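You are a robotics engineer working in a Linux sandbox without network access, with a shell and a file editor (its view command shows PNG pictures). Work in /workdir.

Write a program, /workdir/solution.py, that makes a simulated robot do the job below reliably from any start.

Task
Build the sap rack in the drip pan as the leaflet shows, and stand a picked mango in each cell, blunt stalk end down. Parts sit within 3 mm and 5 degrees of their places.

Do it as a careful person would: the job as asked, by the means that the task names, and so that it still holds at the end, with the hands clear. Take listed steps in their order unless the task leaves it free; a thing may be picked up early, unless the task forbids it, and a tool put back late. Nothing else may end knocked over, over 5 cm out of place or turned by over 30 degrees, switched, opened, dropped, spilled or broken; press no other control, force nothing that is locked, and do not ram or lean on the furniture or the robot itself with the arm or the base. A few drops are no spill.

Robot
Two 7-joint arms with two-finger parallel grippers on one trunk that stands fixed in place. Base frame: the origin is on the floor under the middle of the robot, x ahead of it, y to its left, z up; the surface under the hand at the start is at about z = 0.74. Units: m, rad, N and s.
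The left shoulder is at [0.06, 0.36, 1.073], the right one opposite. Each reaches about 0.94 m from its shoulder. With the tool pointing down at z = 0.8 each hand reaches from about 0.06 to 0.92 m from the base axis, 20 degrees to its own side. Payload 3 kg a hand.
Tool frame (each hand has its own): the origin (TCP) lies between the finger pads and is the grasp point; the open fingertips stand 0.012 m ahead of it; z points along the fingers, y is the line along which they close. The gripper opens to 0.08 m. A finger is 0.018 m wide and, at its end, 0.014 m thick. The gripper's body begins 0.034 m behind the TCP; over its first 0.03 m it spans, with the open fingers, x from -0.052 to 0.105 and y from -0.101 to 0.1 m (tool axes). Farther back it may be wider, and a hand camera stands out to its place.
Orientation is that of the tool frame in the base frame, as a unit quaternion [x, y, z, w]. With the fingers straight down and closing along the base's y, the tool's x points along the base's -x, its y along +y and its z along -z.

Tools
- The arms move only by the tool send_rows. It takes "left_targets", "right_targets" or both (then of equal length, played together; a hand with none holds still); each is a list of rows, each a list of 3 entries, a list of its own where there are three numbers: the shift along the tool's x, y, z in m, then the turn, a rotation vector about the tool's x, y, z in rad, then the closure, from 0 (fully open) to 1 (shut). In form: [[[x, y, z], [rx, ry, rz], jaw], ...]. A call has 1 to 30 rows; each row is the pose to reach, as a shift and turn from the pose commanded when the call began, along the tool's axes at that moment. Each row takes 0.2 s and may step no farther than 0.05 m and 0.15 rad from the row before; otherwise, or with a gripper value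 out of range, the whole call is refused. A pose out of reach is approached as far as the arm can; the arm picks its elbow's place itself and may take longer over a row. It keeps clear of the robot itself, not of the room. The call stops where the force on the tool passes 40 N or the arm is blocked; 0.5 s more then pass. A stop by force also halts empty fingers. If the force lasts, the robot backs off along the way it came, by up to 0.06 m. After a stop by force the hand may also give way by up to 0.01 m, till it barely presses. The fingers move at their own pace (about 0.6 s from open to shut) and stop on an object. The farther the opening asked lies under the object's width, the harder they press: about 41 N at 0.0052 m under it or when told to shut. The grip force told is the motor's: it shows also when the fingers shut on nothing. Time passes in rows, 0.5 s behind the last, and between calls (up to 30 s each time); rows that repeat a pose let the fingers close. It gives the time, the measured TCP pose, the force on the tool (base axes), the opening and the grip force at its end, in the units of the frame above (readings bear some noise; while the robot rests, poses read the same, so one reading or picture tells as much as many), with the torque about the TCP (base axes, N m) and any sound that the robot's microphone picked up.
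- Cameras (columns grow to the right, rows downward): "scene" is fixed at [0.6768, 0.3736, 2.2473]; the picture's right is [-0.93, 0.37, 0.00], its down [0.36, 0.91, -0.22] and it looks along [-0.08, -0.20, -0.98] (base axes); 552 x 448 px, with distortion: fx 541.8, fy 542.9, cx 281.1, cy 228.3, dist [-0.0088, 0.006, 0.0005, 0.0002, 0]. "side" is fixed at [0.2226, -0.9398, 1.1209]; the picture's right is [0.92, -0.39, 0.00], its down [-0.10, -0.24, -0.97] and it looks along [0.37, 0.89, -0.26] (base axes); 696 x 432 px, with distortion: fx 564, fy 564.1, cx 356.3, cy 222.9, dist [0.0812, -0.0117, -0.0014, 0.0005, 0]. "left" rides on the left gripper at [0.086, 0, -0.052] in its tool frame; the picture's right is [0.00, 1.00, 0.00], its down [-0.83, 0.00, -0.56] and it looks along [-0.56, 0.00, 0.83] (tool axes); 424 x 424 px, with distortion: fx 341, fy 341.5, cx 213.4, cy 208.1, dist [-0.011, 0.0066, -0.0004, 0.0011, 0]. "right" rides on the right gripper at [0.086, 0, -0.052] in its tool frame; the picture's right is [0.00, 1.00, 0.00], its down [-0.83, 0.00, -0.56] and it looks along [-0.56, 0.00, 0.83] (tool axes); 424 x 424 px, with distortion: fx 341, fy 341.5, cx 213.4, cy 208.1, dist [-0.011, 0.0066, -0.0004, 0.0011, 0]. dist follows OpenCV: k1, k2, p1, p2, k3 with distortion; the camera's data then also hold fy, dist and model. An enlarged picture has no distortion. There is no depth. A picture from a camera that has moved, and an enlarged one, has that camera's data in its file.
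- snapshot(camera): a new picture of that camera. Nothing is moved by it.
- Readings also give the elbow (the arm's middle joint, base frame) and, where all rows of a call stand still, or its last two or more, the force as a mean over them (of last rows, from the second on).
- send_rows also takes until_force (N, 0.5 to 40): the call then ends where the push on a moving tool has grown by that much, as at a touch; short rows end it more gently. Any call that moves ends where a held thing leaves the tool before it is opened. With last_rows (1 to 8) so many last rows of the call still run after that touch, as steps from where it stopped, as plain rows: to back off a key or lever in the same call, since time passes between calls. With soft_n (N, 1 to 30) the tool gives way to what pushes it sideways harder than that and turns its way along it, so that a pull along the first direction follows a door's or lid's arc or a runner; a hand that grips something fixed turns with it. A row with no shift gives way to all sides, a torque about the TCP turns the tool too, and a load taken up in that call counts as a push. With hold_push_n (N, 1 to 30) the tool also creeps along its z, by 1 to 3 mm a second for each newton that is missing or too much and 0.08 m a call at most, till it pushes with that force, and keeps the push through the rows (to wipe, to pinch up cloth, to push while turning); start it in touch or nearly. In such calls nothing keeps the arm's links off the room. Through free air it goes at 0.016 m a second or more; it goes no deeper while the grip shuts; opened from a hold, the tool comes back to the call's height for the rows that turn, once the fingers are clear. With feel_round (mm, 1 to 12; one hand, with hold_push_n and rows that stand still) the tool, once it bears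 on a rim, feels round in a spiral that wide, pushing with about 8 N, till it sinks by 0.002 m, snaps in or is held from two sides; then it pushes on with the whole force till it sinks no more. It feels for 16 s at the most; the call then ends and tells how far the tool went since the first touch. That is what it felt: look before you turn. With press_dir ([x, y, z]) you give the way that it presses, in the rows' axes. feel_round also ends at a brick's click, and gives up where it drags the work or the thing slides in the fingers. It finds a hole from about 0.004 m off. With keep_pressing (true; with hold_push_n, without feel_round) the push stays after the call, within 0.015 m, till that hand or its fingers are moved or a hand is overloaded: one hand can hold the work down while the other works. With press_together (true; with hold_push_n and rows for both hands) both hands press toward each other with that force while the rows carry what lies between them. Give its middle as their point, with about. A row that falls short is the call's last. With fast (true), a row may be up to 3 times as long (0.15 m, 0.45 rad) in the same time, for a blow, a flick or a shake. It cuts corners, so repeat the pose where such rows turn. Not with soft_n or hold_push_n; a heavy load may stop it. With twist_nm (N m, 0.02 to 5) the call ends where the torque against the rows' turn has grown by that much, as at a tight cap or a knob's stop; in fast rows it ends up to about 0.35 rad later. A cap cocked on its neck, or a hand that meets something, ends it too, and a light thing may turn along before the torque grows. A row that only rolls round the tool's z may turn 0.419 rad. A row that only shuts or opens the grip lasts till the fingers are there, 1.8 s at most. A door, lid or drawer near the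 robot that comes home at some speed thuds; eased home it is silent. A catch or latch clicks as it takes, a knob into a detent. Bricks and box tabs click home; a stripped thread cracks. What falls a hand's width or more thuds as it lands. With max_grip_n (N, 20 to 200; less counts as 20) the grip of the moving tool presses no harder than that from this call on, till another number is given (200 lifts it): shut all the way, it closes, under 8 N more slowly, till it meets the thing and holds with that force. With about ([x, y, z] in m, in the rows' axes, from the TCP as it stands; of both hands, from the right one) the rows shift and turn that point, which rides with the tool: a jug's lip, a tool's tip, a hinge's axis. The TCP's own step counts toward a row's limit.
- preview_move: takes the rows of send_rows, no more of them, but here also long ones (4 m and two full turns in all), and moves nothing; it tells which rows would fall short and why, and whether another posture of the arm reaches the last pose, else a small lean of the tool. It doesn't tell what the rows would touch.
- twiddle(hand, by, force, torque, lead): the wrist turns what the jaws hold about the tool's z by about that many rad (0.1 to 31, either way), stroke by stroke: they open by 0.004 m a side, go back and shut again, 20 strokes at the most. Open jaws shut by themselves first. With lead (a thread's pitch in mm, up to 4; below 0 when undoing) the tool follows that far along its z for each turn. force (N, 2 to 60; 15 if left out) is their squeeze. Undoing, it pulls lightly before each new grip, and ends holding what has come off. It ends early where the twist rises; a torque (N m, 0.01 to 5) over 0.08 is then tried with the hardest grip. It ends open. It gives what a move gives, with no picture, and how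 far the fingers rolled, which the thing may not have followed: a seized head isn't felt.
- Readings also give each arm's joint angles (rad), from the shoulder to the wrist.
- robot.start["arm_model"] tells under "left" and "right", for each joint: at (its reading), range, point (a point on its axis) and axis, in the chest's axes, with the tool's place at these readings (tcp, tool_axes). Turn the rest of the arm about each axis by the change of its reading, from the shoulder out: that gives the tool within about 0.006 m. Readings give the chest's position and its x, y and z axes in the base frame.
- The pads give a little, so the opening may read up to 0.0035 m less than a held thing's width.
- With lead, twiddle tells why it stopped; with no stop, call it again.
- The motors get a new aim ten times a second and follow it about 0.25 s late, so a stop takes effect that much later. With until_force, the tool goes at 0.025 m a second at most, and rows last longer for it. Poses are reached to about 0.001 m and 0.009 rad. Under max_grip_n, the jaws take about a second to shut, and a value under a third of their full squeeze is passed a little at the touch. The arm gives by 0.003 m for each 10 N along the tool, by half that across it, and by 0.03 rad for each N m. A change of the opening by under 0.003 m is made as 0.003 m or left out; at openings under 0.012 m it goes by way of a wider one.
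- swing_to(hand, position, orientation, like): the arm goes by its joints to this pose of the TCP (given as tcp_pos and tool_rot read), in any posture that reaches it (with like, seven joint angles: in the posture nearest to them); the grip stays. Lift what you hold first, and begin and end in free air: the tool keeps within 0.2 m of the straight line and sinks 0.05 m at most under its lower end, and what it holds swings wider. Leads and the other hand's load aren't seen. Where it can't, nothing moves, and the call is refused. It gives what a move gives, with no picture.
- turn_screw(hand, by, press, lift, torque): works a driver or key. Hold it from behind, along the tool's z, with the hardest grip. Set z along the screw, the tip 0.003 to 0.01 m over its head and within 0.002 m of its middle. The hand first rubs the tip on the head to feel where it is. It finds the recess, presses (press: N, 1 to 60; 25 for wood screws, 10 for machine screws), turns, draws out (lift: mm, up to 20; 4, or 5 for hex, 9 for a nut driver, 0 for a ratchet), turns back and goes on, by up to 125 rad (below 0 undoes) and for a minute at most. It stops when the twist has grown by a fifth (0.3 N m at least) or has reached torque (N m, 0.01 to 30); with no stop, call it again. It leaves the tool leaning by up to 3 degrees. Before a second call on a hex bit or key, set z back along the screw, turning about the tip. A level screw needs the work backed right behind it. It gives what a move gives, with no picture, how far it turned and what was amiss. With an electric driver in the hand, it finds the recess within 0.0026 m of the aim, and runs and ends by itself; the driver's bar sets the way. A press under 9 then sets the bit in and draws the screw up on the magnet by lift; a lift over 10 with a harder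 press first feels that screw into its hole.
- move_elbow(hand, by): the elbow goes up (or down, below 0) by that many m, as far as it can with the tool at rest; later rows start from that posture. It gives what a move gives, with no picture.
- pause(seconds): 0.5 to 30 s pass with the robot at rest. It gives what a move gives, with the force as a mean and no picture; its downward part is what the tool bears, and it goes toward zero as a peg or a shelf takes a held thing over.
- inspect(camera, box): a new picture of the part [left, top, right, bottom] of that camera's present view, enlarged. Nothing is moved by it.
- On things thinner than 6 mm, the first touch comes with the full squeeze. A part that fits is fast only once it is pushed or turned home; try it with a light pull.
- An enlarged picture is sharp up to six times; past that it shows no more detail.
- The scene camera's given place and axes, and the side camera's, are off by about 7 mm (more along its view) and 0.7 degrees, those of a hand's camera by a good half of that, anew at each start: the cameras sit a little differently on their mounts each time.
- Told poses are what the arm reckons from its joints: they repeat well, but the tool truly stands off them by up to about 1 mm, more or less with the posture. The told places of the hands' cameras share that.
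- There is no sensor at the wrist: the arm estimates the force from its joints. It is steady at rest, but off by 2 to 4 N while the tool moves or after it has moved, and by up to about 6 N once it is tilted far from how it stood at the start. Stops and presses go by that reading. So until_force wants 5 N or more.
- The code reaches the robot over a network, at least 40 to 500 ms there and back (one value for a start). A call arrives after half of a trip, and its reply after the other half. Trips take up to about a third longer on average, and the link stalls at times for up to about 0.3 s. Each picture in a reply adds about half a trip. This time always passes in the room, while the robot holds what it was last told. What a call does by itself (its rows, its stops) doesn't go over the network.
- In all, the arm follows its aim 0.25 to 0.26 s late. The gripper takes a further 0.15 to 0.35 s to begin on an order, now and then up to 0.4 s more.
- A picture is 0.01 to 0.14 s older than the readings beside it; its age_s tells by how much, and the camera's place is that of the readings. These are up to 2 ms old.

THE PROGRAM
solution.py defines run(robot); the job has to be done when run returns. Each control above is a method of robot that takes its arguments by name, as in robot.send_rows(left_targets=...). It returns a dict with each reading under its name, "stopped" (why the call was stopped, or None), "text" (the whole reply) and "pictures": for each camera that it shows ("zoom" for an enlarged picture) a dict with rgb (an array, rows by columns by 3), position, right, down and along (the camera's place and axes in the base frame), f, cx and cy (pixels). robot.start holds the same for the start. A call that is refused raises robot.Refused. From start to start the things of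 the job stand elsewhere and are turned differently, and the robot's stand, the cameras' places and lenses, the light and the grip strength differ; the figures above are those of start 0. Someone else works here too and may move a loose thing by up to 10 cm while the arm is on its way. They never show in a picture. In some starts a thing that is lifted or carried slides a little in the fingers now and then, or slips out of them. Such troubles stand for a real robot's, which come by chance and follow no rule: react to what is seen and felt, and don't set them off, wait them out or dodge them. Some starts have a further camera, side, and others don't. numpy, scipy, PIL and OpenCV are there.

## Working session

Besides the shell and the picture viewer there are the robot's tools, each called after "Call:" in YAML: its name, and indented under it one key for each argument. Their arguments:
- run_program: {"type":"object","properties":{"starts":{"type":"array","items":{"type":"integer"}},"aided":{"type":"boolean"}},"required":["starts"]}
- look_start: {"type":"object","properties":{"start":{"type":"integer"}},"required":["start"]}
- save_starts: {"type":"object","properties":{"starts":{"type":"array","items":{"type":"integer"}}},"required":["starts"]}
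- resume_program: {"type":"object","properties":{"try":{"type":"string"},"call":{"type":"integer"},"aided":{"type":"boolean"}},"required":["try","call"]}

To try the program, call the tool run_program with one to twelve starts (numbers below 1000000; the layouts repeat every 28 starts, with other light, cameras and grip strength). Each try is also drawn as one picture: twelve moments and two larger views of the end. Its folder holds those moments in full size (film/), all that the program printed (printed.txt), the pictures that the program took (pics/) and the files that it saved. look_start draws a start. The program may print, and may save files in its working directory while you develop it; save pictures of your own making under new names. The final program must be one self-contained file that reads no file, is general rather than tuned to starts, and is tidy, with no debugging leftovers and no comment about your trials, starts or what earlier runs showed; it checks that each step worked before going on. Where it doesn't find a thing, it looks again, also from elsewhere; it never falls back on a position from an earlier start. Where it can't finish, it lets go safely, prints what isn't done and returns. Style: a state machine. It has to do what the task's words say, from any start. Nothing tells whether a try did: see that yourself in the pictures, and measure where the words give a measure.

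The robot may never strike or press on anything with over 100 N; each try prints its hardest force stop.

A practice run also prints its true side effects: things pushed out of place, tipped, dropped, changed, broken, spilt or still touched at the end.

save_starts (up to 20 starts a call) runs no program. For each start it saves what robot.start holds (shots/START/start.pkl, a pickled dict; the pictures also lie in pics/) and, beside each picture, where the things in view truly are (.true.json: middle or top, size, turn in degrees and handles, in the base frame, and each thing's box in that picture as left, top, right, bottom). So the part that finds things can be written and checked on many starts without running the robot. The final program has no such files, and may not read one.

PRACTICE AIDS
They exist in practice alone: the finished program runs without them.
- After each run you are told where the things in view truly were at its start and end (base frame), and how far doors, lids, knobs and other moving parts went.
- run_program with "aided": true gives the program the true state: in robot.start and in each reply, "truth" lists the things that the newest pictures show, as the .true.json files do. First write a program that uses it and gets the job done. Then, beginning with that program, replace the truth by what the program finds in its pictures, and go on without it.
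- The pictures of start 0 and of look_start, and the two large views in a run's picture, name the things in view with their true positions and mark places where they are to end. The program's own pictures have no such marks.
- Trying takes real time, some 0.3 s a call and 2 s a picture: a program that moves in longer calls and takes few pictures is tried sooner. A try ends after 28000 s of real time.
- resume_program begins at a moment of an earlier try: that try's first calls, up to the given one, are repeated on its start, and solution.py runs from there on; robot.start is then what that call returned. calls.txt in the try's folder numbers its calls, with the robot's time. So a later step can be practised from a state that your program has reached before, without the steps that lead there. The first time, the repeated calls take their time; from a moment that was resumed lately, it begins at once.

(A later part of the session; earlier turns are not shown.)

```bash
cd /workdir; cat src/c_vision.py
```

```text
# ---------------------------------------------------------------- seeing

WOOD_CHROMA = np.array([0.18, -0.21])


def chroma(rgb):
    logs = np.log(rgb + 8)
    return logs[..., ::2] - logs[..., 1:2]


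def colour_cast(pictures):
    """How far a camera's colours are off, judged by the wood that fills most of its pictures."""
    values = np.concatenate([chroma(cv2.blur(p["rgb"].astype(np.float32), (3, 3))).reshape(-1, 2)
                             for p in pictures])
    warmth = values[:, 0] - values[:, 1]
    low, high = np.percentile(warmth, (45, 85))
    return np.median(values[(warmth > low) & (warmth < high)], axis=0) - WOOD_CHROMA


def lookup(image, pixels):
    """The image's values at an array of pixel places."""
    places = pixels.reshape(len(pixels), -1, 2).astype(np.float32)
    values = cv2.remap(image, places, None, cv2.INTER_LINEAR, borderMode=cv2.BORDER_REPLICATE)
    return values.reshape(pixels.shape[:-1] + image.shape[2:])


class View:
    """A picture of a hand's camera, with a map of the likelihood of each colour."""

    def __init__(self, picture, arm):
        self.arm, self.opening = arm, arm.opening
        self.told = self.tool = arm.pose
        self.hands = [(arm.pose, finger_shape(arm.opening)[1].blocks),
                      (arm.other.pose, finger_shape(arm.other.opening)[1].blocks),
                      (arm.other.pose, HAND_BLOCKS)]
        self.picture = picture
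        self.focal = picture["f"]
        self.centre = np.array([picture["cx"], picture["cy"]]) - 0.3
        self.rgb = cv2.GaussianBlur(picture["rgb"].astype(np.float32), (0, 0), 0.8)
        self.classify()

    def classify(self):
        red, blue = np.moveaxis(chroma(self.rgb) - self.arm.cast, -1, 0)
        warm, green, light = (red - blue) / 2, -(red + blue) / 2, self.rgb.mean(axis=2)
        grey = ramp(warm, 0.15, 0.09) * ramp(warm, -0.2, -0.12) * ramp(green, 0.14, 0.08)
        maps = dict(orange=ramp(warm, 0.32, 0.44), green=ramp(green, 0.08, 0.17),
                    blue=ramp(warm, -0.1, -0.26) * ramp(green, 0.16, 0.08),
                    grey=grey, steel=grey, pale=grey * ramp(light, 50, 70), dark=grey * ramp(light, 125, 50))
        maps["ivory"] = maps["pale"] * ramp(blue, 0, -0.06)
        self.maps = {name: values.astype(np.float32) for name, values in maps.items()}

    def changes(self, earlier):
        """This view with only what has come since an earlier one from the same place, taken for steel."""
        pixels = np.indices(self.rgb.shape[1::-1]).T
        before = lookup(earlier.rgb, (pixels - self.centre) / self.focal * earlier.focal + earlier.centre)
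        before *= np.median((self.rgb + 8) / (before + 8), axis=(0, 1))
        change = np.linalg.norm(self.rgb - before, axis=2)
        view, noise = copy(self), 2 * np.median(change)
        view.rgb, view.maps = 0 * self.rgb, dict(steel=ramp(change - noise, 2, 26).astype(np.float32))
        return view

    @property
    def camera(self):
        return self.tool @ self.arm.mount

    def place_of(self, body):
        """The body's pose at the time of this picture."""
        return self.tool @ body.frame if body.base is self.arm else body.pose

    def project(self, points):
        """Pixels and depths."""
        local = apply(inverse(self.camera), points)
        depth = np.maximum(local[..., 2], 1e-3)
        return local[..., :2] / depth[..., None] * self.focal + self.centre, depth

    def holds(self, pixels):
        return ((pixels > 3) & (pixels < np.array(self.rgb.shape[1::-1]) - 4)).all(axis=-1)

    def thin_lines(self):
        """A map of the thin grey things, both on other colours and on other shades of grey."""
        disc = cv2.getStructuringElement(cv2.MORPH_ELLIPSE, (15, 15))
        grey, light = self.maps["grey"], np.log(self.rgb.mean(axis=2) + 8)
        streaks = cv2.morphologyEx(light, cv2.MORPH_CLOSE, disc) - cv2.morphologyEx(light, cv2.MORPH_OPEN, disc)
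        lines = np.maximum(cv2.morphologyEx(grey, cv2.MORPH_TOPHAT, disc), grey * ramp(streaks, 0.1, 0.4))
        return lines * ramp(self.rgb.mean(axis=2), 20, 40)

    def unexplained(self, values, bodies):
        """A map without what these bodies take up. The pan's thin floor doesn't count."""
        taken = np.zeros(values.shape, np.uint8)
        for body in bodies:
            for frame, half, rounding in body.kind.slabs:
                corners = grid(*np.outer(half + rounding, (-1, 1)))
                pixels, depth = self.project(apply(self.place_of(body) @ frame, corners))
                if depth.min() > 0.02 and half[2] + rounding > 2 * MM:
                    cv2.fillConvexPoly(taken, cv2.convexHull(pixels.round().astype(np.int32)), 1)
        square = np.ones((3, 3))
        return cv2.morphologyEx(values * (1 - cv2.dilate(taken, square)), cv2.MORPH_OPEN, square)

    def screens(self, bodies):
        """The (pose, blocks) of all that can hide something in this picture."""
        found = list(self.hands)
        for body in bodies:
            found += [(self.place_of(body) @ local, shape.blocks)
                      for shape, local in body.kind.pieces if len(shape.blocks)]
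        return found

    def hidden(self, points, screens):
        covered = np.zeros(len(points), bool)
        for frame, blocks in screens:
            back = inverse(frame)
            start = apply(back, points)
            way = apply(back, self.camera[:3, 3]) - start + 1e-9
            bounds = np.stack([blocks[..., 0].min(axis=0), blocks[..., 1].max(axis=0)], axis=-1)
            near = np.flatnonzero(rays_hit(start, way, bounds[None]) & ~covered)
            covered[near] = rays_hit(start[near], way[near], blocks)
        return covered

    def edges(self, shape, frame, screens):
        """Visible samples: points, pixels, outward normals, outline flags, weights, pixels per m."""
        points, along, outward, outline = shape.facing(apply(inverse(frame), self.camera[:3, 3]))
        world = apply(frame, points)
        pixels, depth = self.project(world)
        along, outward = (self.project(apply(frame, points + 1e-4 * way))[0] - pixels
                          for way in (along, unit(outward)))
        scale = self.focal / depth
        weight = np.minimum(np.linalg.norm(along, axis=1) / (1e-4 * scale), 1)
        normal = unit(along[:, ::-1] * (1, -1))
        normal[(normal * outward).sum(axis=1) < 0] *= -1
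        keep = self.holds(pixels) & (depth > 0.02) & (weight > 0.15)
        keep[keep] = ~self.hidden(world[keep], screens)
        return [a[keep] for a in (world, pixels, normal, outline, weight, scale)]

    def match(self, shape, frame, screens, reach):
        """Look across each visible sample, about `reach` far, for an edge of the shape's colour."""
        points, pixels, normal, outline, weight, scale = self.edges(shape, frame, screens)
        if not len(points):
            return None
        spread = np.maximum(reach * scale, 1.5)
        steps = span(min(1.5 * spread.max(), 60) + 3, 1.0)
        line = pixels[:, None] + steps[:, None] * normal[:, None]
        sideways = normal[:, None, ::-1] * (1, -1)
        profile = sum(lookup(self.rgb, line + k * sideways) for k in (-1.5, 0, 1.5)) / 3
        colour = lookup(self.maps[shape.colour], line)
        if shape.colour == "steel":     # it mirrors the table at its rim, and differs only in hue
            profile = np.dstack([profile, 80 * colour])
        slope = np.linalg.norm(np.gradient(profile, axis=1), axis=2)
        inside, outside = np.roll(colour, 2, axis=1), np.roll(colour, -2, axis=1)
        evidence = np.where(outline[:, None], inside * (1 - 0.5 * outside), 0.7 * inside * outside)
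        peak = (slope >= np.roll(slope, 1, 1)) & (slope > np.roll(slope, -1, 1)) & (slope > 2)
        peak[:, :2] = peak[:, -2:] = False
        merit = peak * slope / (slope + 10) * (0.1 + evidence)
        rows = np.arange(len(points))
        best = (merit * np.exp(-0.5 * (steps / spread[:, None]) ** 2)).argmax(axis=1)
        best = np.clip(best, 1, len(steps) - 2)
        before, at, after = (slope[rows, best + k] for k in (-1, 0, 1))
        fraction = 0.5 * (before - after) / np.minimum(before - 2 * at + after, -1e-6)
        miss = steps[best] + np.clip(fraction, -0.5, 0.5)
        tolerance = np.maximum(0.5 * reach * scale, 0.6)
        good = peak[rows, best] & (evidence[rows, best] > 0.25) & (abs(miss) < 2 * tolerance)
        camera = inverse(self.camera)
        local = apply(camera, points)
        pull = np.c_[normal, -(normal * local[:, :2]).sum(axis=1) / local[:, 2]] * scale[:, None]
        return Match(points, pull @ camera[:3, :3], miss,
                     merit[rows, best] * np.sqrt(weight) / (1 + (miss / tolerance) ** 2) ** 2,
                     weight * outline * (0.2 if shape.colour == "steel" else 1), good)


def rays_hit(start, way, blocks):
    """Whether a block lies on the way from each start, leaving out its first bit."""
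    enter = (blocks[None, :, :, 0] + 0.15 * MM - start[:, None]) / way[:, None]
    leave = (blocks[None, :, :, 1] - 0.15 * MM - start[:, None]) / way[:, None]
    first, last = np.minimum(enter, leave).max(axis=2), np.maximum(enter, leave).min(axis=2)
    return (np.minimum(last, 1) > np.maximum(first, 2.2 * MM / np.linalg.norm(way, axis=1)[:, None])).any(axis=1)


@dataclass
class Match:
    points: np.ndarray
    pull: np.ndarray        # pixels across the edge for each metre that a point moves
    miss: np.ndarray        # pixels from the sample to the edge found
    weight: np.ndarray
    outline: np.ndarray     # how much of the outline each sample stands for
    confirmed: np.ndarray   # whether it lies on an edge of the right colour

    def slopes(self, frame):
        """How the samples move across their edges with a small motion in this frame."""
        pull = self.pull @ frame[:3, :3]
        return np.c_[pull, np.cross(apply(inverse(frame), self.points), pull)]


def leeway(x, y, z, roll, pitch, yaw):
    """Standard deviations of a pose along its own axes, from millimetres and degrees."""
    return np.array([x * MM, y * MM, z * MM, roll * DEG, pitch * DEG, yaw * DEG])


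ON_TABLE = leeway(10, 10, 0.4, 0.1, 0.1, 5)
ARM_ERROR = leeway(0.2, 0.2, 0.2, 0.04, 0.04, 0.06)
OTHER_ARM_ERROR = leeway(1, 1, 1, 0.15, 0.15, 0.15)
MOUNT_ERROR = leeway(4, 4, 8, 0.5, 0.5, 0.5)
COARSE = (4, 3, 2, 1.2, 0.8, 0.6)
ROUGH = (9, 6) + COARSE
FINE = (1.5, 1, 0.7, 0.5)


def fit(free, views, scene, reaches=COARSE, calibrate=False):
    """Move the bodies in `free` (body: leeway) so that their edges lie on those in the views.

    With `calibrate`, the camera's mount is fitted too, with the fingers as a further target.
    Gives for each body the share of its visible outline that was confirmed, along its worst free axis.
    """
    bodies, arm = list(free), views[0].arm
    stations = [next(i for i, other in enumerate(views) if gap(other.told, view.told)[0] < MM)
                for view in views]
    sigma = np.concatenate([*free.values(), *[ARM_ERROR if view.arm is arm else OTHER_ARM_ERROR for view in views],
                            MOUNT_ERROR if calibrate else np.full(6, 1e-9)])
    state = np.zeros(len(sigma))
    for view in views:
        view.tool = view.told
    start, mount = [body.frame for body in bodies], arm.mount
    scene = list(scene) + [b for body in bodies for b in [body] + body.riders if b not in scene]
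    for reach in reaches:
        normal, gradient = np.diag(sigma ** -2), -state / sigma ** 2
        seen, confirmed = np.zeros((2, len(bodies), 3))

        def add(match, *terms):
            slopes = np.zeros((len(match.miss), len(state)))
            for block, frame, sign in terms:
                slopes[:, 6 * block:6 * block + 6] = sign * match.slopes(frame)
            weighted = slopes.T * match.weight
            normal[:] += weighted @ slopes
            gradient[:] += weighted @ match.miss

        for view, station in zip(views, stations):
            screens, tool = view.screens(scene), view.tool
            lens = (len(bodies) + len(views), view.camera, -1)
            for i, body in enumerate(bodies):
                place = view.place_of(body)
                terms = [(i, place, 1), lens]
                if body.base is not view.arm:
                    terms.append((len(bodies) + station, tool, -1))
                for shape, local in body.pieces(without=bodies):
                    match = view.match(shape, place @ local, screens, reach * MM)
                    if match:
                        add(match, *terms)
                        telling = match.outline[:, None] * unit(match.pull @ place[:3, :3]) ** 2
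                        seen[i] += telling.sum(axis=0)
                        confirmed[i] += telling[match.confirmed].sum(axis=0)
            match = calibrate and view.match(finger_shape(view.opening)[0], tool, [], reach * MM / 3)
            if match:
                match.weight *= 0.2
                add(match, lens)
        state += np.linalg.solve(normal, gradient)
        blocks = state.reshape(-1, 6)
        for body, frame, step in zip(bodies, start, blocks):
            body.frame = frame @ from_vector(step)
        for view, station in zip(views, stations):
            view.tool = view.told @ from_vector(blocks[len(bodies) + station])
        arm.mount = mount @ from_vector(blocks[-1])
    overall = confirmed.sum(axis=1) / np.maximum(seen.sum(axis=1), 15)
    by_axis = np.where(sigma.reshape(-1, 6)[:len(bodies), :3] >= MM, (confirmed + 5) / (seen + 5), 1)
    return dict(zip(bodies, np.minimum(overall, by_axis.min(axis=1))))


def find_mount(views):
    """A first measure of how a camera sits on its hand, from the fingers in its views."""
    arm, results = views[0].arm, []
    for offset in grid((-3, 3), (-3, 3), (-7, 0, 7)):
        arm.mount = arm.MOUNT @ shift(*offset * MM)
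        fit({}, views, [], ROUGH, calibrate=True)
        matches = [view.match(finger_shape(view.opening)[0], view.tool, [], 0.3 * MM) for view in views]
        results.append((sum(match.confirmed.sum() for match in matches if match), arm.mount))
    arm.mount = max(results, key=lambda result: result[0])[1]


def search(body, places, views, scene):
    """Put the body where its colours stand out most, and give that contrast, from 0 to 1.

    `places` are frames, shifts for each of them (both in the base frame) and the blur to look with.
    """
    frames, shifts, blur = places
    others = [other for other in scene if other is not body and other.base is not body]
    scores = np.zeros((len(frames), len(shifts)))
    counts = np.zeros(len(frames))
    for view in views:
        screens, softened = view.screens(others), {}
        for i, frame in enumerate(frames):
            own = [(frame @ local, shape.blocks) for shape, local in body.pieces() if len(shape.blocks)]
            for shape, local in body.pieces():
                points, _, normal, outline, weight, scale = view.edges(shape, frame @ local, screens + own)
                chosen = np.flatnonzero(outline)
                if not len(chosen):
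                    continue
                stride = len(chosen) // 50 + 1
                chosen = chosen[::stride]
                if shape.colour not in softened:
                    width = max(0.5 * blur * np.median(scale), 0.5)
                    softened[shape.colour] = cv2.GaussianBlur(view.maps[shape.colour], (0, 0), width)
                colour = softened[shape.colour]
                pixels = view.project(points[chosen] + shifts[:, None])[0]
                across = normal[chosen] * np.maximum(blur * scale[chosen], 1.5)[:, None]
                contrast = (lookup(colour, pixels - across) - lookup(colour, pixels + across))
                scores[i] += stride * (contrast * view.holds(pixels)) @ weight[chosen]
                counts[i] += stride * weight[chosen].sum()
    scores /= np.maximum(counts, 0.7 * counts.max() + 1)[:, None]
    i, j = np.unravel_index(scores.argmax(), scores.shape)
    body.pose = shift(*shifts[j]) @ frames[i]
    return scores[i, j]


def nearby(body, distance, angle, step):
    """Frames, shifts and blur to search for the body slid over the table and turned about the vertical."""
    place = body.pose
    radius = np.linalg.norm(body.corners[:, :2] - place[:2, 3], axis=1).max()
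    frames = [spun(place, a) for a in span(angle, 1.5 * step / min(radius, 0.2))]
    return frames, grid(span(distance, step), span(distance, step), [0]), max(0.8 * step, 1.5 * MM)


def slid(body, pivot, along, up, angle):
    """The same for the body slid and turned between two faces, which lie across the pivot's y."""
    step = min(3 * DEG, 4 * MM / np.linalg.norm(body.kind.corners, axis=1).max())
    frames = [pivot @ turn(y=a) @ inverse(pivot) @ body.pose for a in span(angle, step)]
    return frames, grid(span(along, 2.5 * MM), [0], span(up, 2.5 * MM)) @ pivot[:3, :3].T, 2 * MM


def rocked(body):
    """The same for a part that may have slid along its slot in a store, and lean in it."""
    foot = body.pose @ shift(z=6 * MM)
    frames = [foot @ turn(x=a) @ inverse(foot) @ body.pose for a in span(10 * DEG, 2.5 * DEG)]
    return (frames, *slid(body, foot, 45 * MM, 0, 0)[1:])


def leaning(body):
    """The same for a mango that leans in its cell."""
    foot = shift(*body.pose[:3, 3] - 0.035 * UP)
    frames = [foot @ turn(x, y) @ inverse(foot) @ body.pose for x, y in grid(*[span(21 * DEG, 7 * DEG)] * 2)]
    return frames, grid(*[span(4 * MM, 2 * MM)] * 3), 2 * MM


def best_fit(body, freedom, frames, views, scene):
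    """Fit the body starting from each of the frames and keep the best. Gives its share."""
    results = []
    for body.frame in frames:
        results.append((fit({body: freedom}, views, scene)[body], body.frame))
    share, body.frame = max(results, key=lambda result: result[0])
    return share


def trace(body, freedom, places, views, scene):
    """Fit the body where it is thought to be; if that leaves doubt, search the other places too."""
    share = fit({body: freedom}, views, scene)[body]
    if share < 0.75:
        first = body.frame
        search(body, places, views, scene)
        share = best_fit(body, freedom, [first, body.frame], views, scene)
    return share


class Hunt:
    """A search for a flat part that lies anyhow: guesses climb to where its outline has the most contrast."""
    random = np.random.default_rng(0)

    def __init__(self, kind, views, known):
        shape = kind.pieces[0][0]
        rim = np.flatnonzero(shape.normals[:, 1, 1] > 0.5)
        rim = rim[np.linspace(0, len(rim) - 1, 40).astype(int)]
        self.middle = kind.corners.mean(axis=0)
        self.points, self.outward = shape.points[rim] * (1, 0, 1) - self.middle, shape.normals[rim, 0]
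        colour, twins = "ivory" if kind is PLATE else shape.colour, [body for body in known if body.kind is kind]
        self.maps = {view: view.unexplained(view.maps[colour], twins) for view in views}

    def guesses(self, view, count=3000):
        """Poses on the patches of colour in a view; most of them lie nearly flat or stand nearly upright."""
        colour, random = self.maps[view].astype(float) ** 3 + 1e-9, self.random
        cells = random.choice(colour.size, count, p=colour.ravel() / colour.sum())
        pixels = np.transpose(np.unravel_index(cells, colour.shape)[::-1])
        rays = np.c_[(pixels - view.centre) / view.focal, np.ones(count)] @ view.camera[:3, :3].T
        heights = TABLE + 0.11 * random.random(count) ** 2
        tilts = random.standard_cauchy((count, 2)) * (6, 12) + np.outer(random.random(count) < 0.6, (0, 90))
        frames = np.tile(np.eye(4), (count, 1, 1))
        frames[:, :3, :3] = Rotation.from_euler("ZYX", np.c_[360 * random.random(count), tilts] * DEG).as_matrix()
        frames[:, :3, 3] = view.camera[:3, 3] + rays * ((heights - view.camera[2, 3]) / rays[:, 2])[:, None]
        return frames

    def contrast(self, frames, blur):
        probes = np.r_[self.points - blur * self.outward, self.points + blur * self.outward]
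        total, count = np.zeros(len(frames)), np.full(len(frames), 0.5)
        for view, colour in self.maps.items():
            seen = view.holds(view.project(frames[:, :3, 3])[0])
            if seen.any():
                near = frames[seen]
                pixels = view.project(probes @ near[:, :3, :3].transpose(0, 2, 1) + near[:, None, :3, 3])[0]
                squareness = abs((unit(view.camera[:3, 3] - near[:, :3, 3]) * near[:, :3, 1]).sum(axis=1))
                inside, outside = np.hsplit(lookup(cv2.GaussianBlur(colour, (0, 0), 350 * blur), pixels), 2)
                weight = np.logical_and(*np.hsplit(view.holds(pixels), 2)) * (0.2 + squareness[:, None])
                total[seen] += (weight * (inside - outside)).mean(axis=1)
                count[seen] += weight.mean(axis=1)
        return total / count

    def best(self, count=5):
        """The part's likeliest poses, all different."""
        frames = np.concatenate([guesses[self.contrast(guesses, 10 * MM).argsort()[-16:]]
                                 for guesses in map(self.guesses, self.maps)])
        radius = np.linalg.norm(self.middle * 2 + self.points, axis=1).max()
        for blur in np.geomspace(10 * MM, 2 * MM, 24):
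            steps = self.random.normal(size=(30, 6)) * blur * (0.7, 0.7, 0.7, 25, 0.7 / radius, 1 / radius)
            moves = [np.eye(4), *map(from_vector, steps), *(turn(y=k * np.pi / 2) for k in (1, 2, 3)),
                     *(shift(k * blur) for k in (-8, -3, 3, 8))]
            tries = frames[:, None] @ np.array(moves)
            scores = self.contrast(tries.reshape(-1, 4, 4), blur).reshape(len(frames), -1)
            frames, scores = tries[np.arange(len(frames)), scores.argmax(axis=1)], scores.max(axis=1)
        found = []
        while len(found) < count and scores.max() > 0.1:
            found.append(frames[scores.argmax()])
            scores[np.linalg.norm(frames[:, :3, 3] - found[-1][:3, 3], axis=1) < 0.02] = 0
        return [frame @ shift(*-self.middle) for frame in found]


class RodHunt(Hunt):
    """The same for a rod, which shows as a thin line that ends where it does."""
    LOW, HIGH = (0.24, -0.66, TABLE), (1.05, 0.66, TABLE + 0.2)     # the table's edges make such lines too

    def __init__(self, views, known):
        self.middle, self.points = np.zeros(3), grid(span(0.18, 0.012), [0], [0])
        solid = [body for body in known if body.kind.pieces]
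        self.maps = {view: view.unexplained(view.thin_lines(), solid) for view in views}

    def contrast(self, frames, blur):
        points = self.points @ frames[:, :3, :3].transpose(0, 2, 1) + frames[:, None, :3, 3]
        on_rod = abs(self.points[:, 0]) < 0.147
        signs = np.where(on_rod, ((points > self.LOW) & (points < self.HIGH)).all(axis=2), -1)
        total, count = 0, 2.0
        for view, lines in self.maps.items():
            pixels = view.project(points)[0]
            seen = view.holds(pixels)
            total += (signs * seen * lookup(cv2.GaussianBlur(lines, (0, 0), 350 * blur + 1), pixels)).mean(axis=1)
            count += (seen * on_rod).mean(axis=1)
        return total / count

    def best(self, count=1):
        return [frame @ turn(x=np.arctan2(-frame[2, 1], frame[2, 2])) for frame in super().best(count)]


class TableMap:
    """The views laid flat over the table, to find things by their footprints."""
    STEP = 3 * MM
    X, Y = np.arange(0.15, 1.15, STEP), np.arange(-0.7, 0.7, STEP)

    def __init__(self, views):
        self.views = views
        self.cells = np.stack(np.meshgrid(self.X, self.Y, [0.0]), axis=-1)[:, :, 0]

    def layer(self, colour, height):
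        total, count = 0, 0
        for view in self.views:
            points = self.cells + (0, 0, TABLE + height)
            pixels, depth = view.project(points)
            inside = view.holds(pixels) & (depth > 0.05)
            inside[inside] = ~view.hidden(points[inside], view.screens([]))
            total, count = total + inside * lookup(view.maps[colour], pixels), count + inside
        return (total / np.maximum(count, 1)).astype(np.float32)

    def find(self, footprint, height, count, yaws, apart=0.04):
        """The best places (x, y, yaw) for a footprint: rectangles (colour, weight, x0, x1, y0, y1)."""
        colours = {row[0] for row in footprint}
        layers = {colour: self.layer(colour, height) for colour in colours}
        reach = np.hypot(*np.abs([row[2:] for row in footprint]).reshape(-1, 2, 2).max(axis=(0, 2)))
        x, y = np.meshgrid(*[span(reach, self.STEP / MM)] * 2)
        scores = []
        for yaw in yaws:
            u, v = x * np.cos(yaw) + y * np.sin(yaw), y * np.cos(yaw) - x * np.sin(yaw)
            kernels = dict.fromkeys(colours, 0)
            for colour, weight, x0, x1, y0, y1 in footprint:
                inside = (u > x0) & (u < x1) & (v > y0) & (v < y1)
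                kernels[colour] = kernels[colour] + weight * inside / inside.sum()
            scores.append(sum(cv2.filter2D(layers[colour], -1, kernel.astype(np.float32),
                                           borderType=cv2.BORDER_CONSTANT)
                              for colour, kernel in kernels.items()))
        best, which = np.max(scores, axis=0), np.argmax(scores, axis=0)
        places = []
        while len(places) < count and best.max() > 0.15:
            cell = np.unravel_index(best.argmax(), best.shape)
            places.append((*self.cells[cell][:2], yaws[which[cell]]))
            best[np.linalg.norm(self.cells - self.cells[cell], axis=-1) < apart] = 0
        return places


def island(colour, half_x, half_y, y=0, margin=14, weight=1.0):
    """A footprint: a patch of a colour with none of it round about."""
    share = half_x * half_y / ((half_x + margin) * (half_y + margin))
    return [(colour, weight / (1 - share), -half_x, half_x, y - half_y, y + half_y),
            (colour, -weight / (1 - share), -half_x - margin, half_x + margin,
             y - half_y - margin, y + half_y + margin)]


FOOTPRINTS = {
    PAN: (island("grey", 165, 66) + [("dark", 0.25, x - 10, x + 10, -55, 55) for x in (-138, 138)]
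          + [("dark", -0.5, -110, 110, -50, 50)], 12 * MM),
    STAND: ([row for y in (0, 42, 84) for row in island("orange", 52, 8, y, weight=1 / 3)]
            + [("pale", 0.3, -52, 52, -95, -35)], 30 * MM),
    REST: ([row for y in (21, 63) for row in island("blue", 152, 8, y, weight=0.5)]
           + [("grey", 0.2, -140, 140, y - 5, y + 5) for y in (-63, -21)], 26 * MM),
    LEAFLET: ([("pale", 1, -205, 205, 0, 45), ("pale", -0.6, -210, 210, -35, 0),
               ("pale", -0.2, -260, -215, 0, 30), ("pale", -0.2, 215, 260, 0, 30)], 0.0),
    MANGO: (island("green", 50, 23, margin=10), 25 * MM),
}
```

```bash
cd /workdir; cat src/d_arm.py
```

```text
# ---------------------------------------------------------------- arms

class Chain:
    """An arm's kinematics, for many postures at once."""
    EASY = np.array([0, 0.2, 0, 2.0, 0, 0.9, -0.785])
    STRAIN = np.array([0.3, 0.3, 1.0, 0.1, 0.3, 0.1, 0.05])
    SEEDS = np.array([[swivel, 0.3, 0, 2.0, wrist, 0.9, roll] for roll in (-2.9, -0.8, 1.3)
                      for swivel, wrist in ((0, 0), (0.6, -1.2), (0.6, 1.2))])

    def __init__(self, model, chest):
        self.home = np.array(model["at"])
        self.low, self.high = np.array(model["range"]).T
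        self.low[3] = 0.55      # at a straighter elbow the arm has no reach to spare
        self.axes, self.points = unit(np.array(model["axis"])), np.array(model["point"]) + chest
        self.tool = pose(Rotation.from_matrix(np.array(model["tool_axes"]).T).as_matrix(),
                         np.array(model["tcp"]) + chest)

    def forward(self, joints):
        """Tool poses, and the joints' axes and places."""
        frames = np.tile(np.eye(4), (len(joints), 1, 1))
        axes, points = [], []
        for axis, point, angle in zip(self.axes, self.points, (joints - self.home).T):
            axes.append(frames[:, :3, :3] @ axis)
            points.append(frames[:, :3, :3] @ point + frames[:, :3, 3])
            skew, angle = np.cross(np.eye(3), axis), angle[:, None, None]
            frames[:, :3, :3] @= np.eye(3) + np.sin(angle) * skew + (1 - np.cos(angle)) * (skew @ skew)
            frames[:, :3, 3] = points[-1] - frames[:, :3, :3] @ point
        return frames @ self.tool, np.stack(axes, axis=1), np.stack(points, axis=1)

    def follow(self, targets, joints, steps=12, ease=0.0):
        """Postures that reach the targets from those given, and their costs (inf: out of reach)."""
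        for step in range(steps + 1):
            tools, axes, points = self.forward(joints)
            twist = Rotation.from_matrix(targets[:, :3, :3] @ tools[:, :3, :3].transpose(0, 2, 1))
            error = np.c_[targets[:, :3, 3] - tools[:, :3, 3], 0.3 * twist.as_rotvec()]
            if step == steps:
                break
            slopes = np.concatenate([np.cross(axes, tools[:, None, :3, 3] - points), 0.3 * axes], axis=2)
            drift = self.STRAIN * (self.EASY - joints) + 3 * (
                np.maximum(self.low + 0.4 - joints, 0) - np.maximum(joints - self.high + 0.4, 0))
            drift *= ease * (step < steps - 6)
            rest = error - (drift[:, None] @ slopes)[:, 0]
            change = drift + (slopes @ np.linalg.solve(
                slopes.transpose(0, 2, 1) @ slopes + 3e-4 * np.eye(6), rest[..., None]))[..., 0]
            change /= np.maximum(1, abs(change).max(axis=1, keepdims=True) / 0.4)
            joints = np.clip(joints + change, self.low, self.high)
        room = np.minimum(joints - self.low, self.high - joints).min(axis=1)
        wrung, wrist_straight = abs(joints[:, 0]) - 1.5, 0.25 - joints[:, 5]
        cost = ((self.STRAIN * (joints - self.EASY) ** 2).sum(axis=1)
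                + (15, 4, 4) @ np.maximum([0.35 - room, wrung, wrist_straight], 0))
        return joints, np.where((np.linalg.norm(error, axis=1) < MM) & (room > 0.15), cost, np.inf)

    def solve(self, targets):
        """The easiest posture for each target, and its cost."""
        count, rows = len(self.SEEDS), np.arange(len(targets))
        joints, cost = self.follow(np.repeat(targets, count, axis=0),
                                   np.tile(self.SEEDS, (len(targets), 1)), steps=30, ease=0.3)
        best = rows * count + cost.reshape(-1, count).argmin(axis=1)
        return joints[best], cost[best]


def hand_balls(opening, side):
    """Centres and radii of balls that fill the hand and the wrist, in the tool frame."""
    half = opening / MM / 2
    rows = [(0, y, z, 20.5) for y in np.linspace(-85, 85, 13) for z in (-53, -70, -88)]
    rows += [(x, y, -41, 7) for x in (-11, 11) for y in np.linspace(-91, 91, 15)]
    rows += [(-44, y, z, 10) for y in (-9, 9) for z in (-52, -72)]
    rows += [(92, y, -63, 19.5) for y in (-3, 3)] + [(x, 0, 0.4 * x - 105, 7) for x in (35, 50, 65)]
    rows += [(0, 0, z, 46) for z in (-140, -175, -210, -245)]
    rows += [(-45, 45 * side, -130, 34), (-62, 62 * side, -125, 31),
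             (0, -70 * side, -120, 18), (0, -95 * side, -105, 18)]
    for finger in (-1, 1):
        rows += [(x, finger * (half + 7.5), z, 7.5) for x in (-3.5, 3.5) for z in (4.5, -3)]
        rows += [(0, finger * (half + 14), -13, 9), (0, finger * (half + 18), -25, 9.5)]
    return np.array(rows) * MM


def clearance(first, second):
    """For each pair of postures, the least distance between two sets of balls (centres, radii)."""
    apart = np.linalg.norm(first[0][..., None, :] - second[0][..., None, :, :], axis=-1)
    return (apart - first[1][:, None] - second[1]).min(axis=(-2, -1))


def distances(centres, radii, slabs, floor=TABLE):
    """For each set of balls, the least distance to the table and the slabs."""
    least = (centres[..., 2] - radii).min(axis=-1) - floor
    for frame, half, rounding in slabs:
        outside = abs(apply(inverse(frame), centres)) - half
        apart = np.linalg.norm(np.maximum(outside, 0), axis=-1) + np.minimum(outside.max(axis=-1), 0)
        least = np.minimum(least, (apart - radii).min(axis=-1) - rounding)
    return least


class Setback(Exception):
    """A step did not work out."""


class NoWay(Setback):
    """A move could not even begin."""


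class Arm:
    """One arm with its gripper and camera. `link` holds the robot and its latest readings."""
    MOUNT = shift(0.086, 0, -0.052) @ turn(y=-34.2 * DEG) @ turn(z=90 * DEG)
    WIDE, HALF_OPEN = 0.08, 0.05

    def __init__(self, link, name):
        self.link, self.name = link, name
        self.side = 1 if name == "left" else -1
        start = link.robot.start
        self.chain = Chain(start["arm_model"][name], np.array(start["chest position"]))
        self.shoulder = self.chain.points[1]
        self.lens = start["pictures"][name]
        self.mount, self.cast = self.MOUNT, np.zeros(2)
        self.closure = self.load_width = 0.0
        self.riders = []
        self.grudges = []
        self.rest = self.chain.solve((shift(0.3, self.side * 0.58, TABLE + 0.44) @ POINT_DOWN)[None])[0][0]
        self.parked = self.bulk(self.rest)

    @property
    def other(self):
        return next(arm for arm in self.link.arms if arm is not self)

    def read(self, key):
        return np.array(self.link.readings[f"{self.name}_{key}"])

    @property
    def pose(self):
        return pose(Rotation.from_quat(self.read("tool_rot")).as_matrix(), self.read("tcp_pos"))

    @property
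    def joints(self):
        return self.read("joint angles")

    @property
    def opening(self):
        return float(self.read("gripper_width"))

    @property
    def squeeze(self):
        return float(self.read("grip_force"))

    def links(self, joints):
        """Centres and radii of balls that fill the forearm, for each posture."""
        _, axes, points = self.chain.forward(joints)
        elbow, wrist, hinge = points[:, 3], points[:, 5], axes[:, 5]
        centres = [elbow + (wrist - elbow) * f for f in np.linspace(0, 0.8, 6)]
        centres += [wrist - self.side * hinge * across - (wrist - elbow) * back
                    for across, back in ((0, 0), (0.07, 0), (0.07, 0.2), (0.05, 0.4))]
        return np.stack(centres, axis=1), np.array([0.075] * 3 + [0.06] * 3 + [0.058] * 4)

    def balls(self, joints, opening, load=()):
        """The same for the forearm, the hand and its load."""
        tools, (links, radii) = self.chain.forward(joints)[0], self.links(joints)
        carried = np.concatenate([hand_balls(opening, self.side), np.reshape(load, (-1, 4))])
        centres = np.einsum("nij,kj->nki", tools[:, :3, :3], carried[:, :3]) + tools[:, None, :3, 3]
        return np.concatenate([centres, links], axis=1), np.r_[carried[:, 3], radii]

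    def bulk(self, joints):
        """Balls round the arm in a posture, wide enough for the robot to let the other arm near them."""
        (tool,), _, (points,) = self.chain.forward(joints[None])
        elbow, wrist = points[3], points[5]
        return [ball(*point / MM, radius) for point, radius in (
            (self.shoulder, 205), (self.shoulder - 0.2 * UP, 150), (elbow, 150), ((elbow + wrist) / 2, 130),
            (wrist, 130), (apply(tool, (0, 0, -0.06)), 130))]

    def reluctance(self, postures):
        """A cost for postures like those that have led to trouble; half of it if only the wrist differs."""
        return sum(cost / 2 * (abs(postures - joints)[:, :count].max(axis=1) < 0.3)
                   for joints, cost in self.grudges for count in (4, 7))

    def reaches(self, tool):
        return np.isfinite(self.chain.solve(tool[None])[1][0])

    def load(self):
        return [(*apply(body.frame, row[:3]), row[3]) for body in self.riders for row in body.kind.balls]

    def send(self, steps, **options):
        """Send shifts and turns as rows. Gives why they were stopped, or None."""
        rows = [[list(map(float, step[:3])), list(map(float, step[3:])), self.closure] for step in steps]
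        return self.link.call("send_rows", **{f"{self.name}_targets": rows}, **options)["stopped"]

    def line(self, target, step=0.025, **options):
        """Move the tool straight to the target. Gives why it was stopped, or None."""
        while True:
            way = to_vector(inverse(self.pose) @ target)
            count = int(max(np.linalg.norm(way[:3]) / step, np.linalg.norm(way[3:]) / 0.1)) + 1
            stopped = self.send([way * i / count for i in range(1, min(count, 30) + 1)], **options)
            if stopped or count <= 30:
                return stopped

    def glide(self, target, step=0.025, **options):
        """Move straight through free air. A stop that leaves no force behind was noise in the reading."""
        force = self.read("force")
        for _ in range(3):
            stopped = self.line(target, step, **options)
            if gap(self.pose, target)[0] < 3 * MM:
                return
            if stopped and np.linalg.norm(self.read("force") - force) > 5:
                break
        raise Setback(f"the {self.name} hand did not get to its goal: {stopped or 'it fell short'}")

    def settle(self, target):
        """Take up what is left of the way to a near target."""
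        for _ in range(3):
            distance, angle = gap(self.pose, target)
            if distance < 0.35 * MM and angle < 0.2 * DEG:
                break
            self.glide(target, 0.01)

    def swing(self, joints, halvings=2):
        """Go to a posture by the joints; in shorter legs if the robot finds no way."""
        tool = self.chain.forward(joints[None])[0][0]
        try:
            reply = self.link.call("swing_to", hand=self.name, position=tool[:3, 3].tolist(),
                                   orientation=Rotation.from_matrix(tool[:3, :3]).as_quat().tolist(),
                                   like=joints.tolist())
        except NoWay:
            if not halvings or abs(joints - self.joints).max() < 0.2:
                raise
            self.swing((self.joints + joints) / 2, halvings - 1)
            self.swing(joints, halvings - 1)
            return
        if reply["stopped"]:
            raise Setback(f"the {self.name} arm was stopped: {reply['stopped']}")

    def set_opening(self, width, **options):
        self.closure = float(np.clip(1 - width / self.WIDE, 0, 1))
        self.send(np.zeros((2, 6)), **options)

    def close_gently(self, width):
        """Take a soft thing with about 10 N. The fingers close in one go: a bare touch can make them snatch."""
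        self.set_opening(width - 6.1 * MM, max_grip_n=20)
        self.tighten()

    def tighten(self):
        """Make a gentle grip that is too loose a little firmer, by the least steps that the gripper makes."""
        for _ in range(3):
            if self.squeeze < 6.5:
                self.set_opening(self.WIDE * (1 - self.closure) - (3.1 + (self.squeeze < 1.5)) * MM)

    def take(self, body, grip):
        """Close the fingers on a thing, which then rides with the hand."""
        self.load_width = grip.width
        if body.kind is MANGO:
            self.close_gently(grip.width)
        else:
            self.set_opening(0, max_grip_n=45)
        if not self.holds:
            raise Setback(f"the fingers missed the {body.kind.name}")
        body.rebase(self)
        body.frame = inverse(grip.frame)

    @property
    def holds(self):
        """Whether the fingers press on something as wide as what they took."""
        return self.squeeze > 1.5 and abs(self.opening - self.load_width) < 0.2 * self.load_width + 1.5 * MM

    def aim(self, rotation, point, distance):
        """The tool pose with this orientation whose camera sees the point clear of the fingers."""
        seen_at = apply(self.mount, unit(np.array([0, -0.1, 1])) * distance)
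        return pose(rotation[:3, :3], point - rotation[:3, :3] @ seen_at)

    def look(self, points=None, margin=0.012):
        """A picture of the whole view, or enlarged on the points."""
        size = np.array(self.lens["rgb"].shape[1::-1])
        low, high = np.zeros(2), size
        if points is not None:
            local = apply(inverse(self.pose @ self.mount), points)
            depth = np.maximum(local[:, 2:], 0.03)
            pixels = local[:, :2] / depth * self.lens["f"] + (self.lens["cx"], self.lens["cy"])
            border = margin * self.lens["f"] / depth
            low, high = np.clip((pixels - border).min(0), 0, size), np.clip((pixels + border).max(0), 0, size)
        half = max((high - low).max(), size.max() / 5) / 2
        middle = np.clip((low + high) / 2, half, size - half)
        box = [int(round(v)) for v in (*(middle - half), *(middle + half))]
        reply = self.link.call("inspect", camera=self.name, box=box)
        return View(next(iter(reply["pictures"].values())), self)


class Link:
    """The robot and its latest readings."""

    def __init__(self, robot):
        self.robot, self.readings = robot, robot.start
        self.arms = [Arm(self, "right"), Arm(self, "left")]

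    def call(self, control, **arguments):
        try:
            reply = getattr(self.robot, control)(**arguments)
        except self.robot.Refused as refusal:
            raise NoWay(f"{control} was refused: {refusal}") from refusal
        if "left_tcp_pos" in reply:
            self.readings = reply
        if "left the tool" in (reply.get("stopped") or ""):
            raise Setback("a thing has slipped out of the fingers")
        return reply
```

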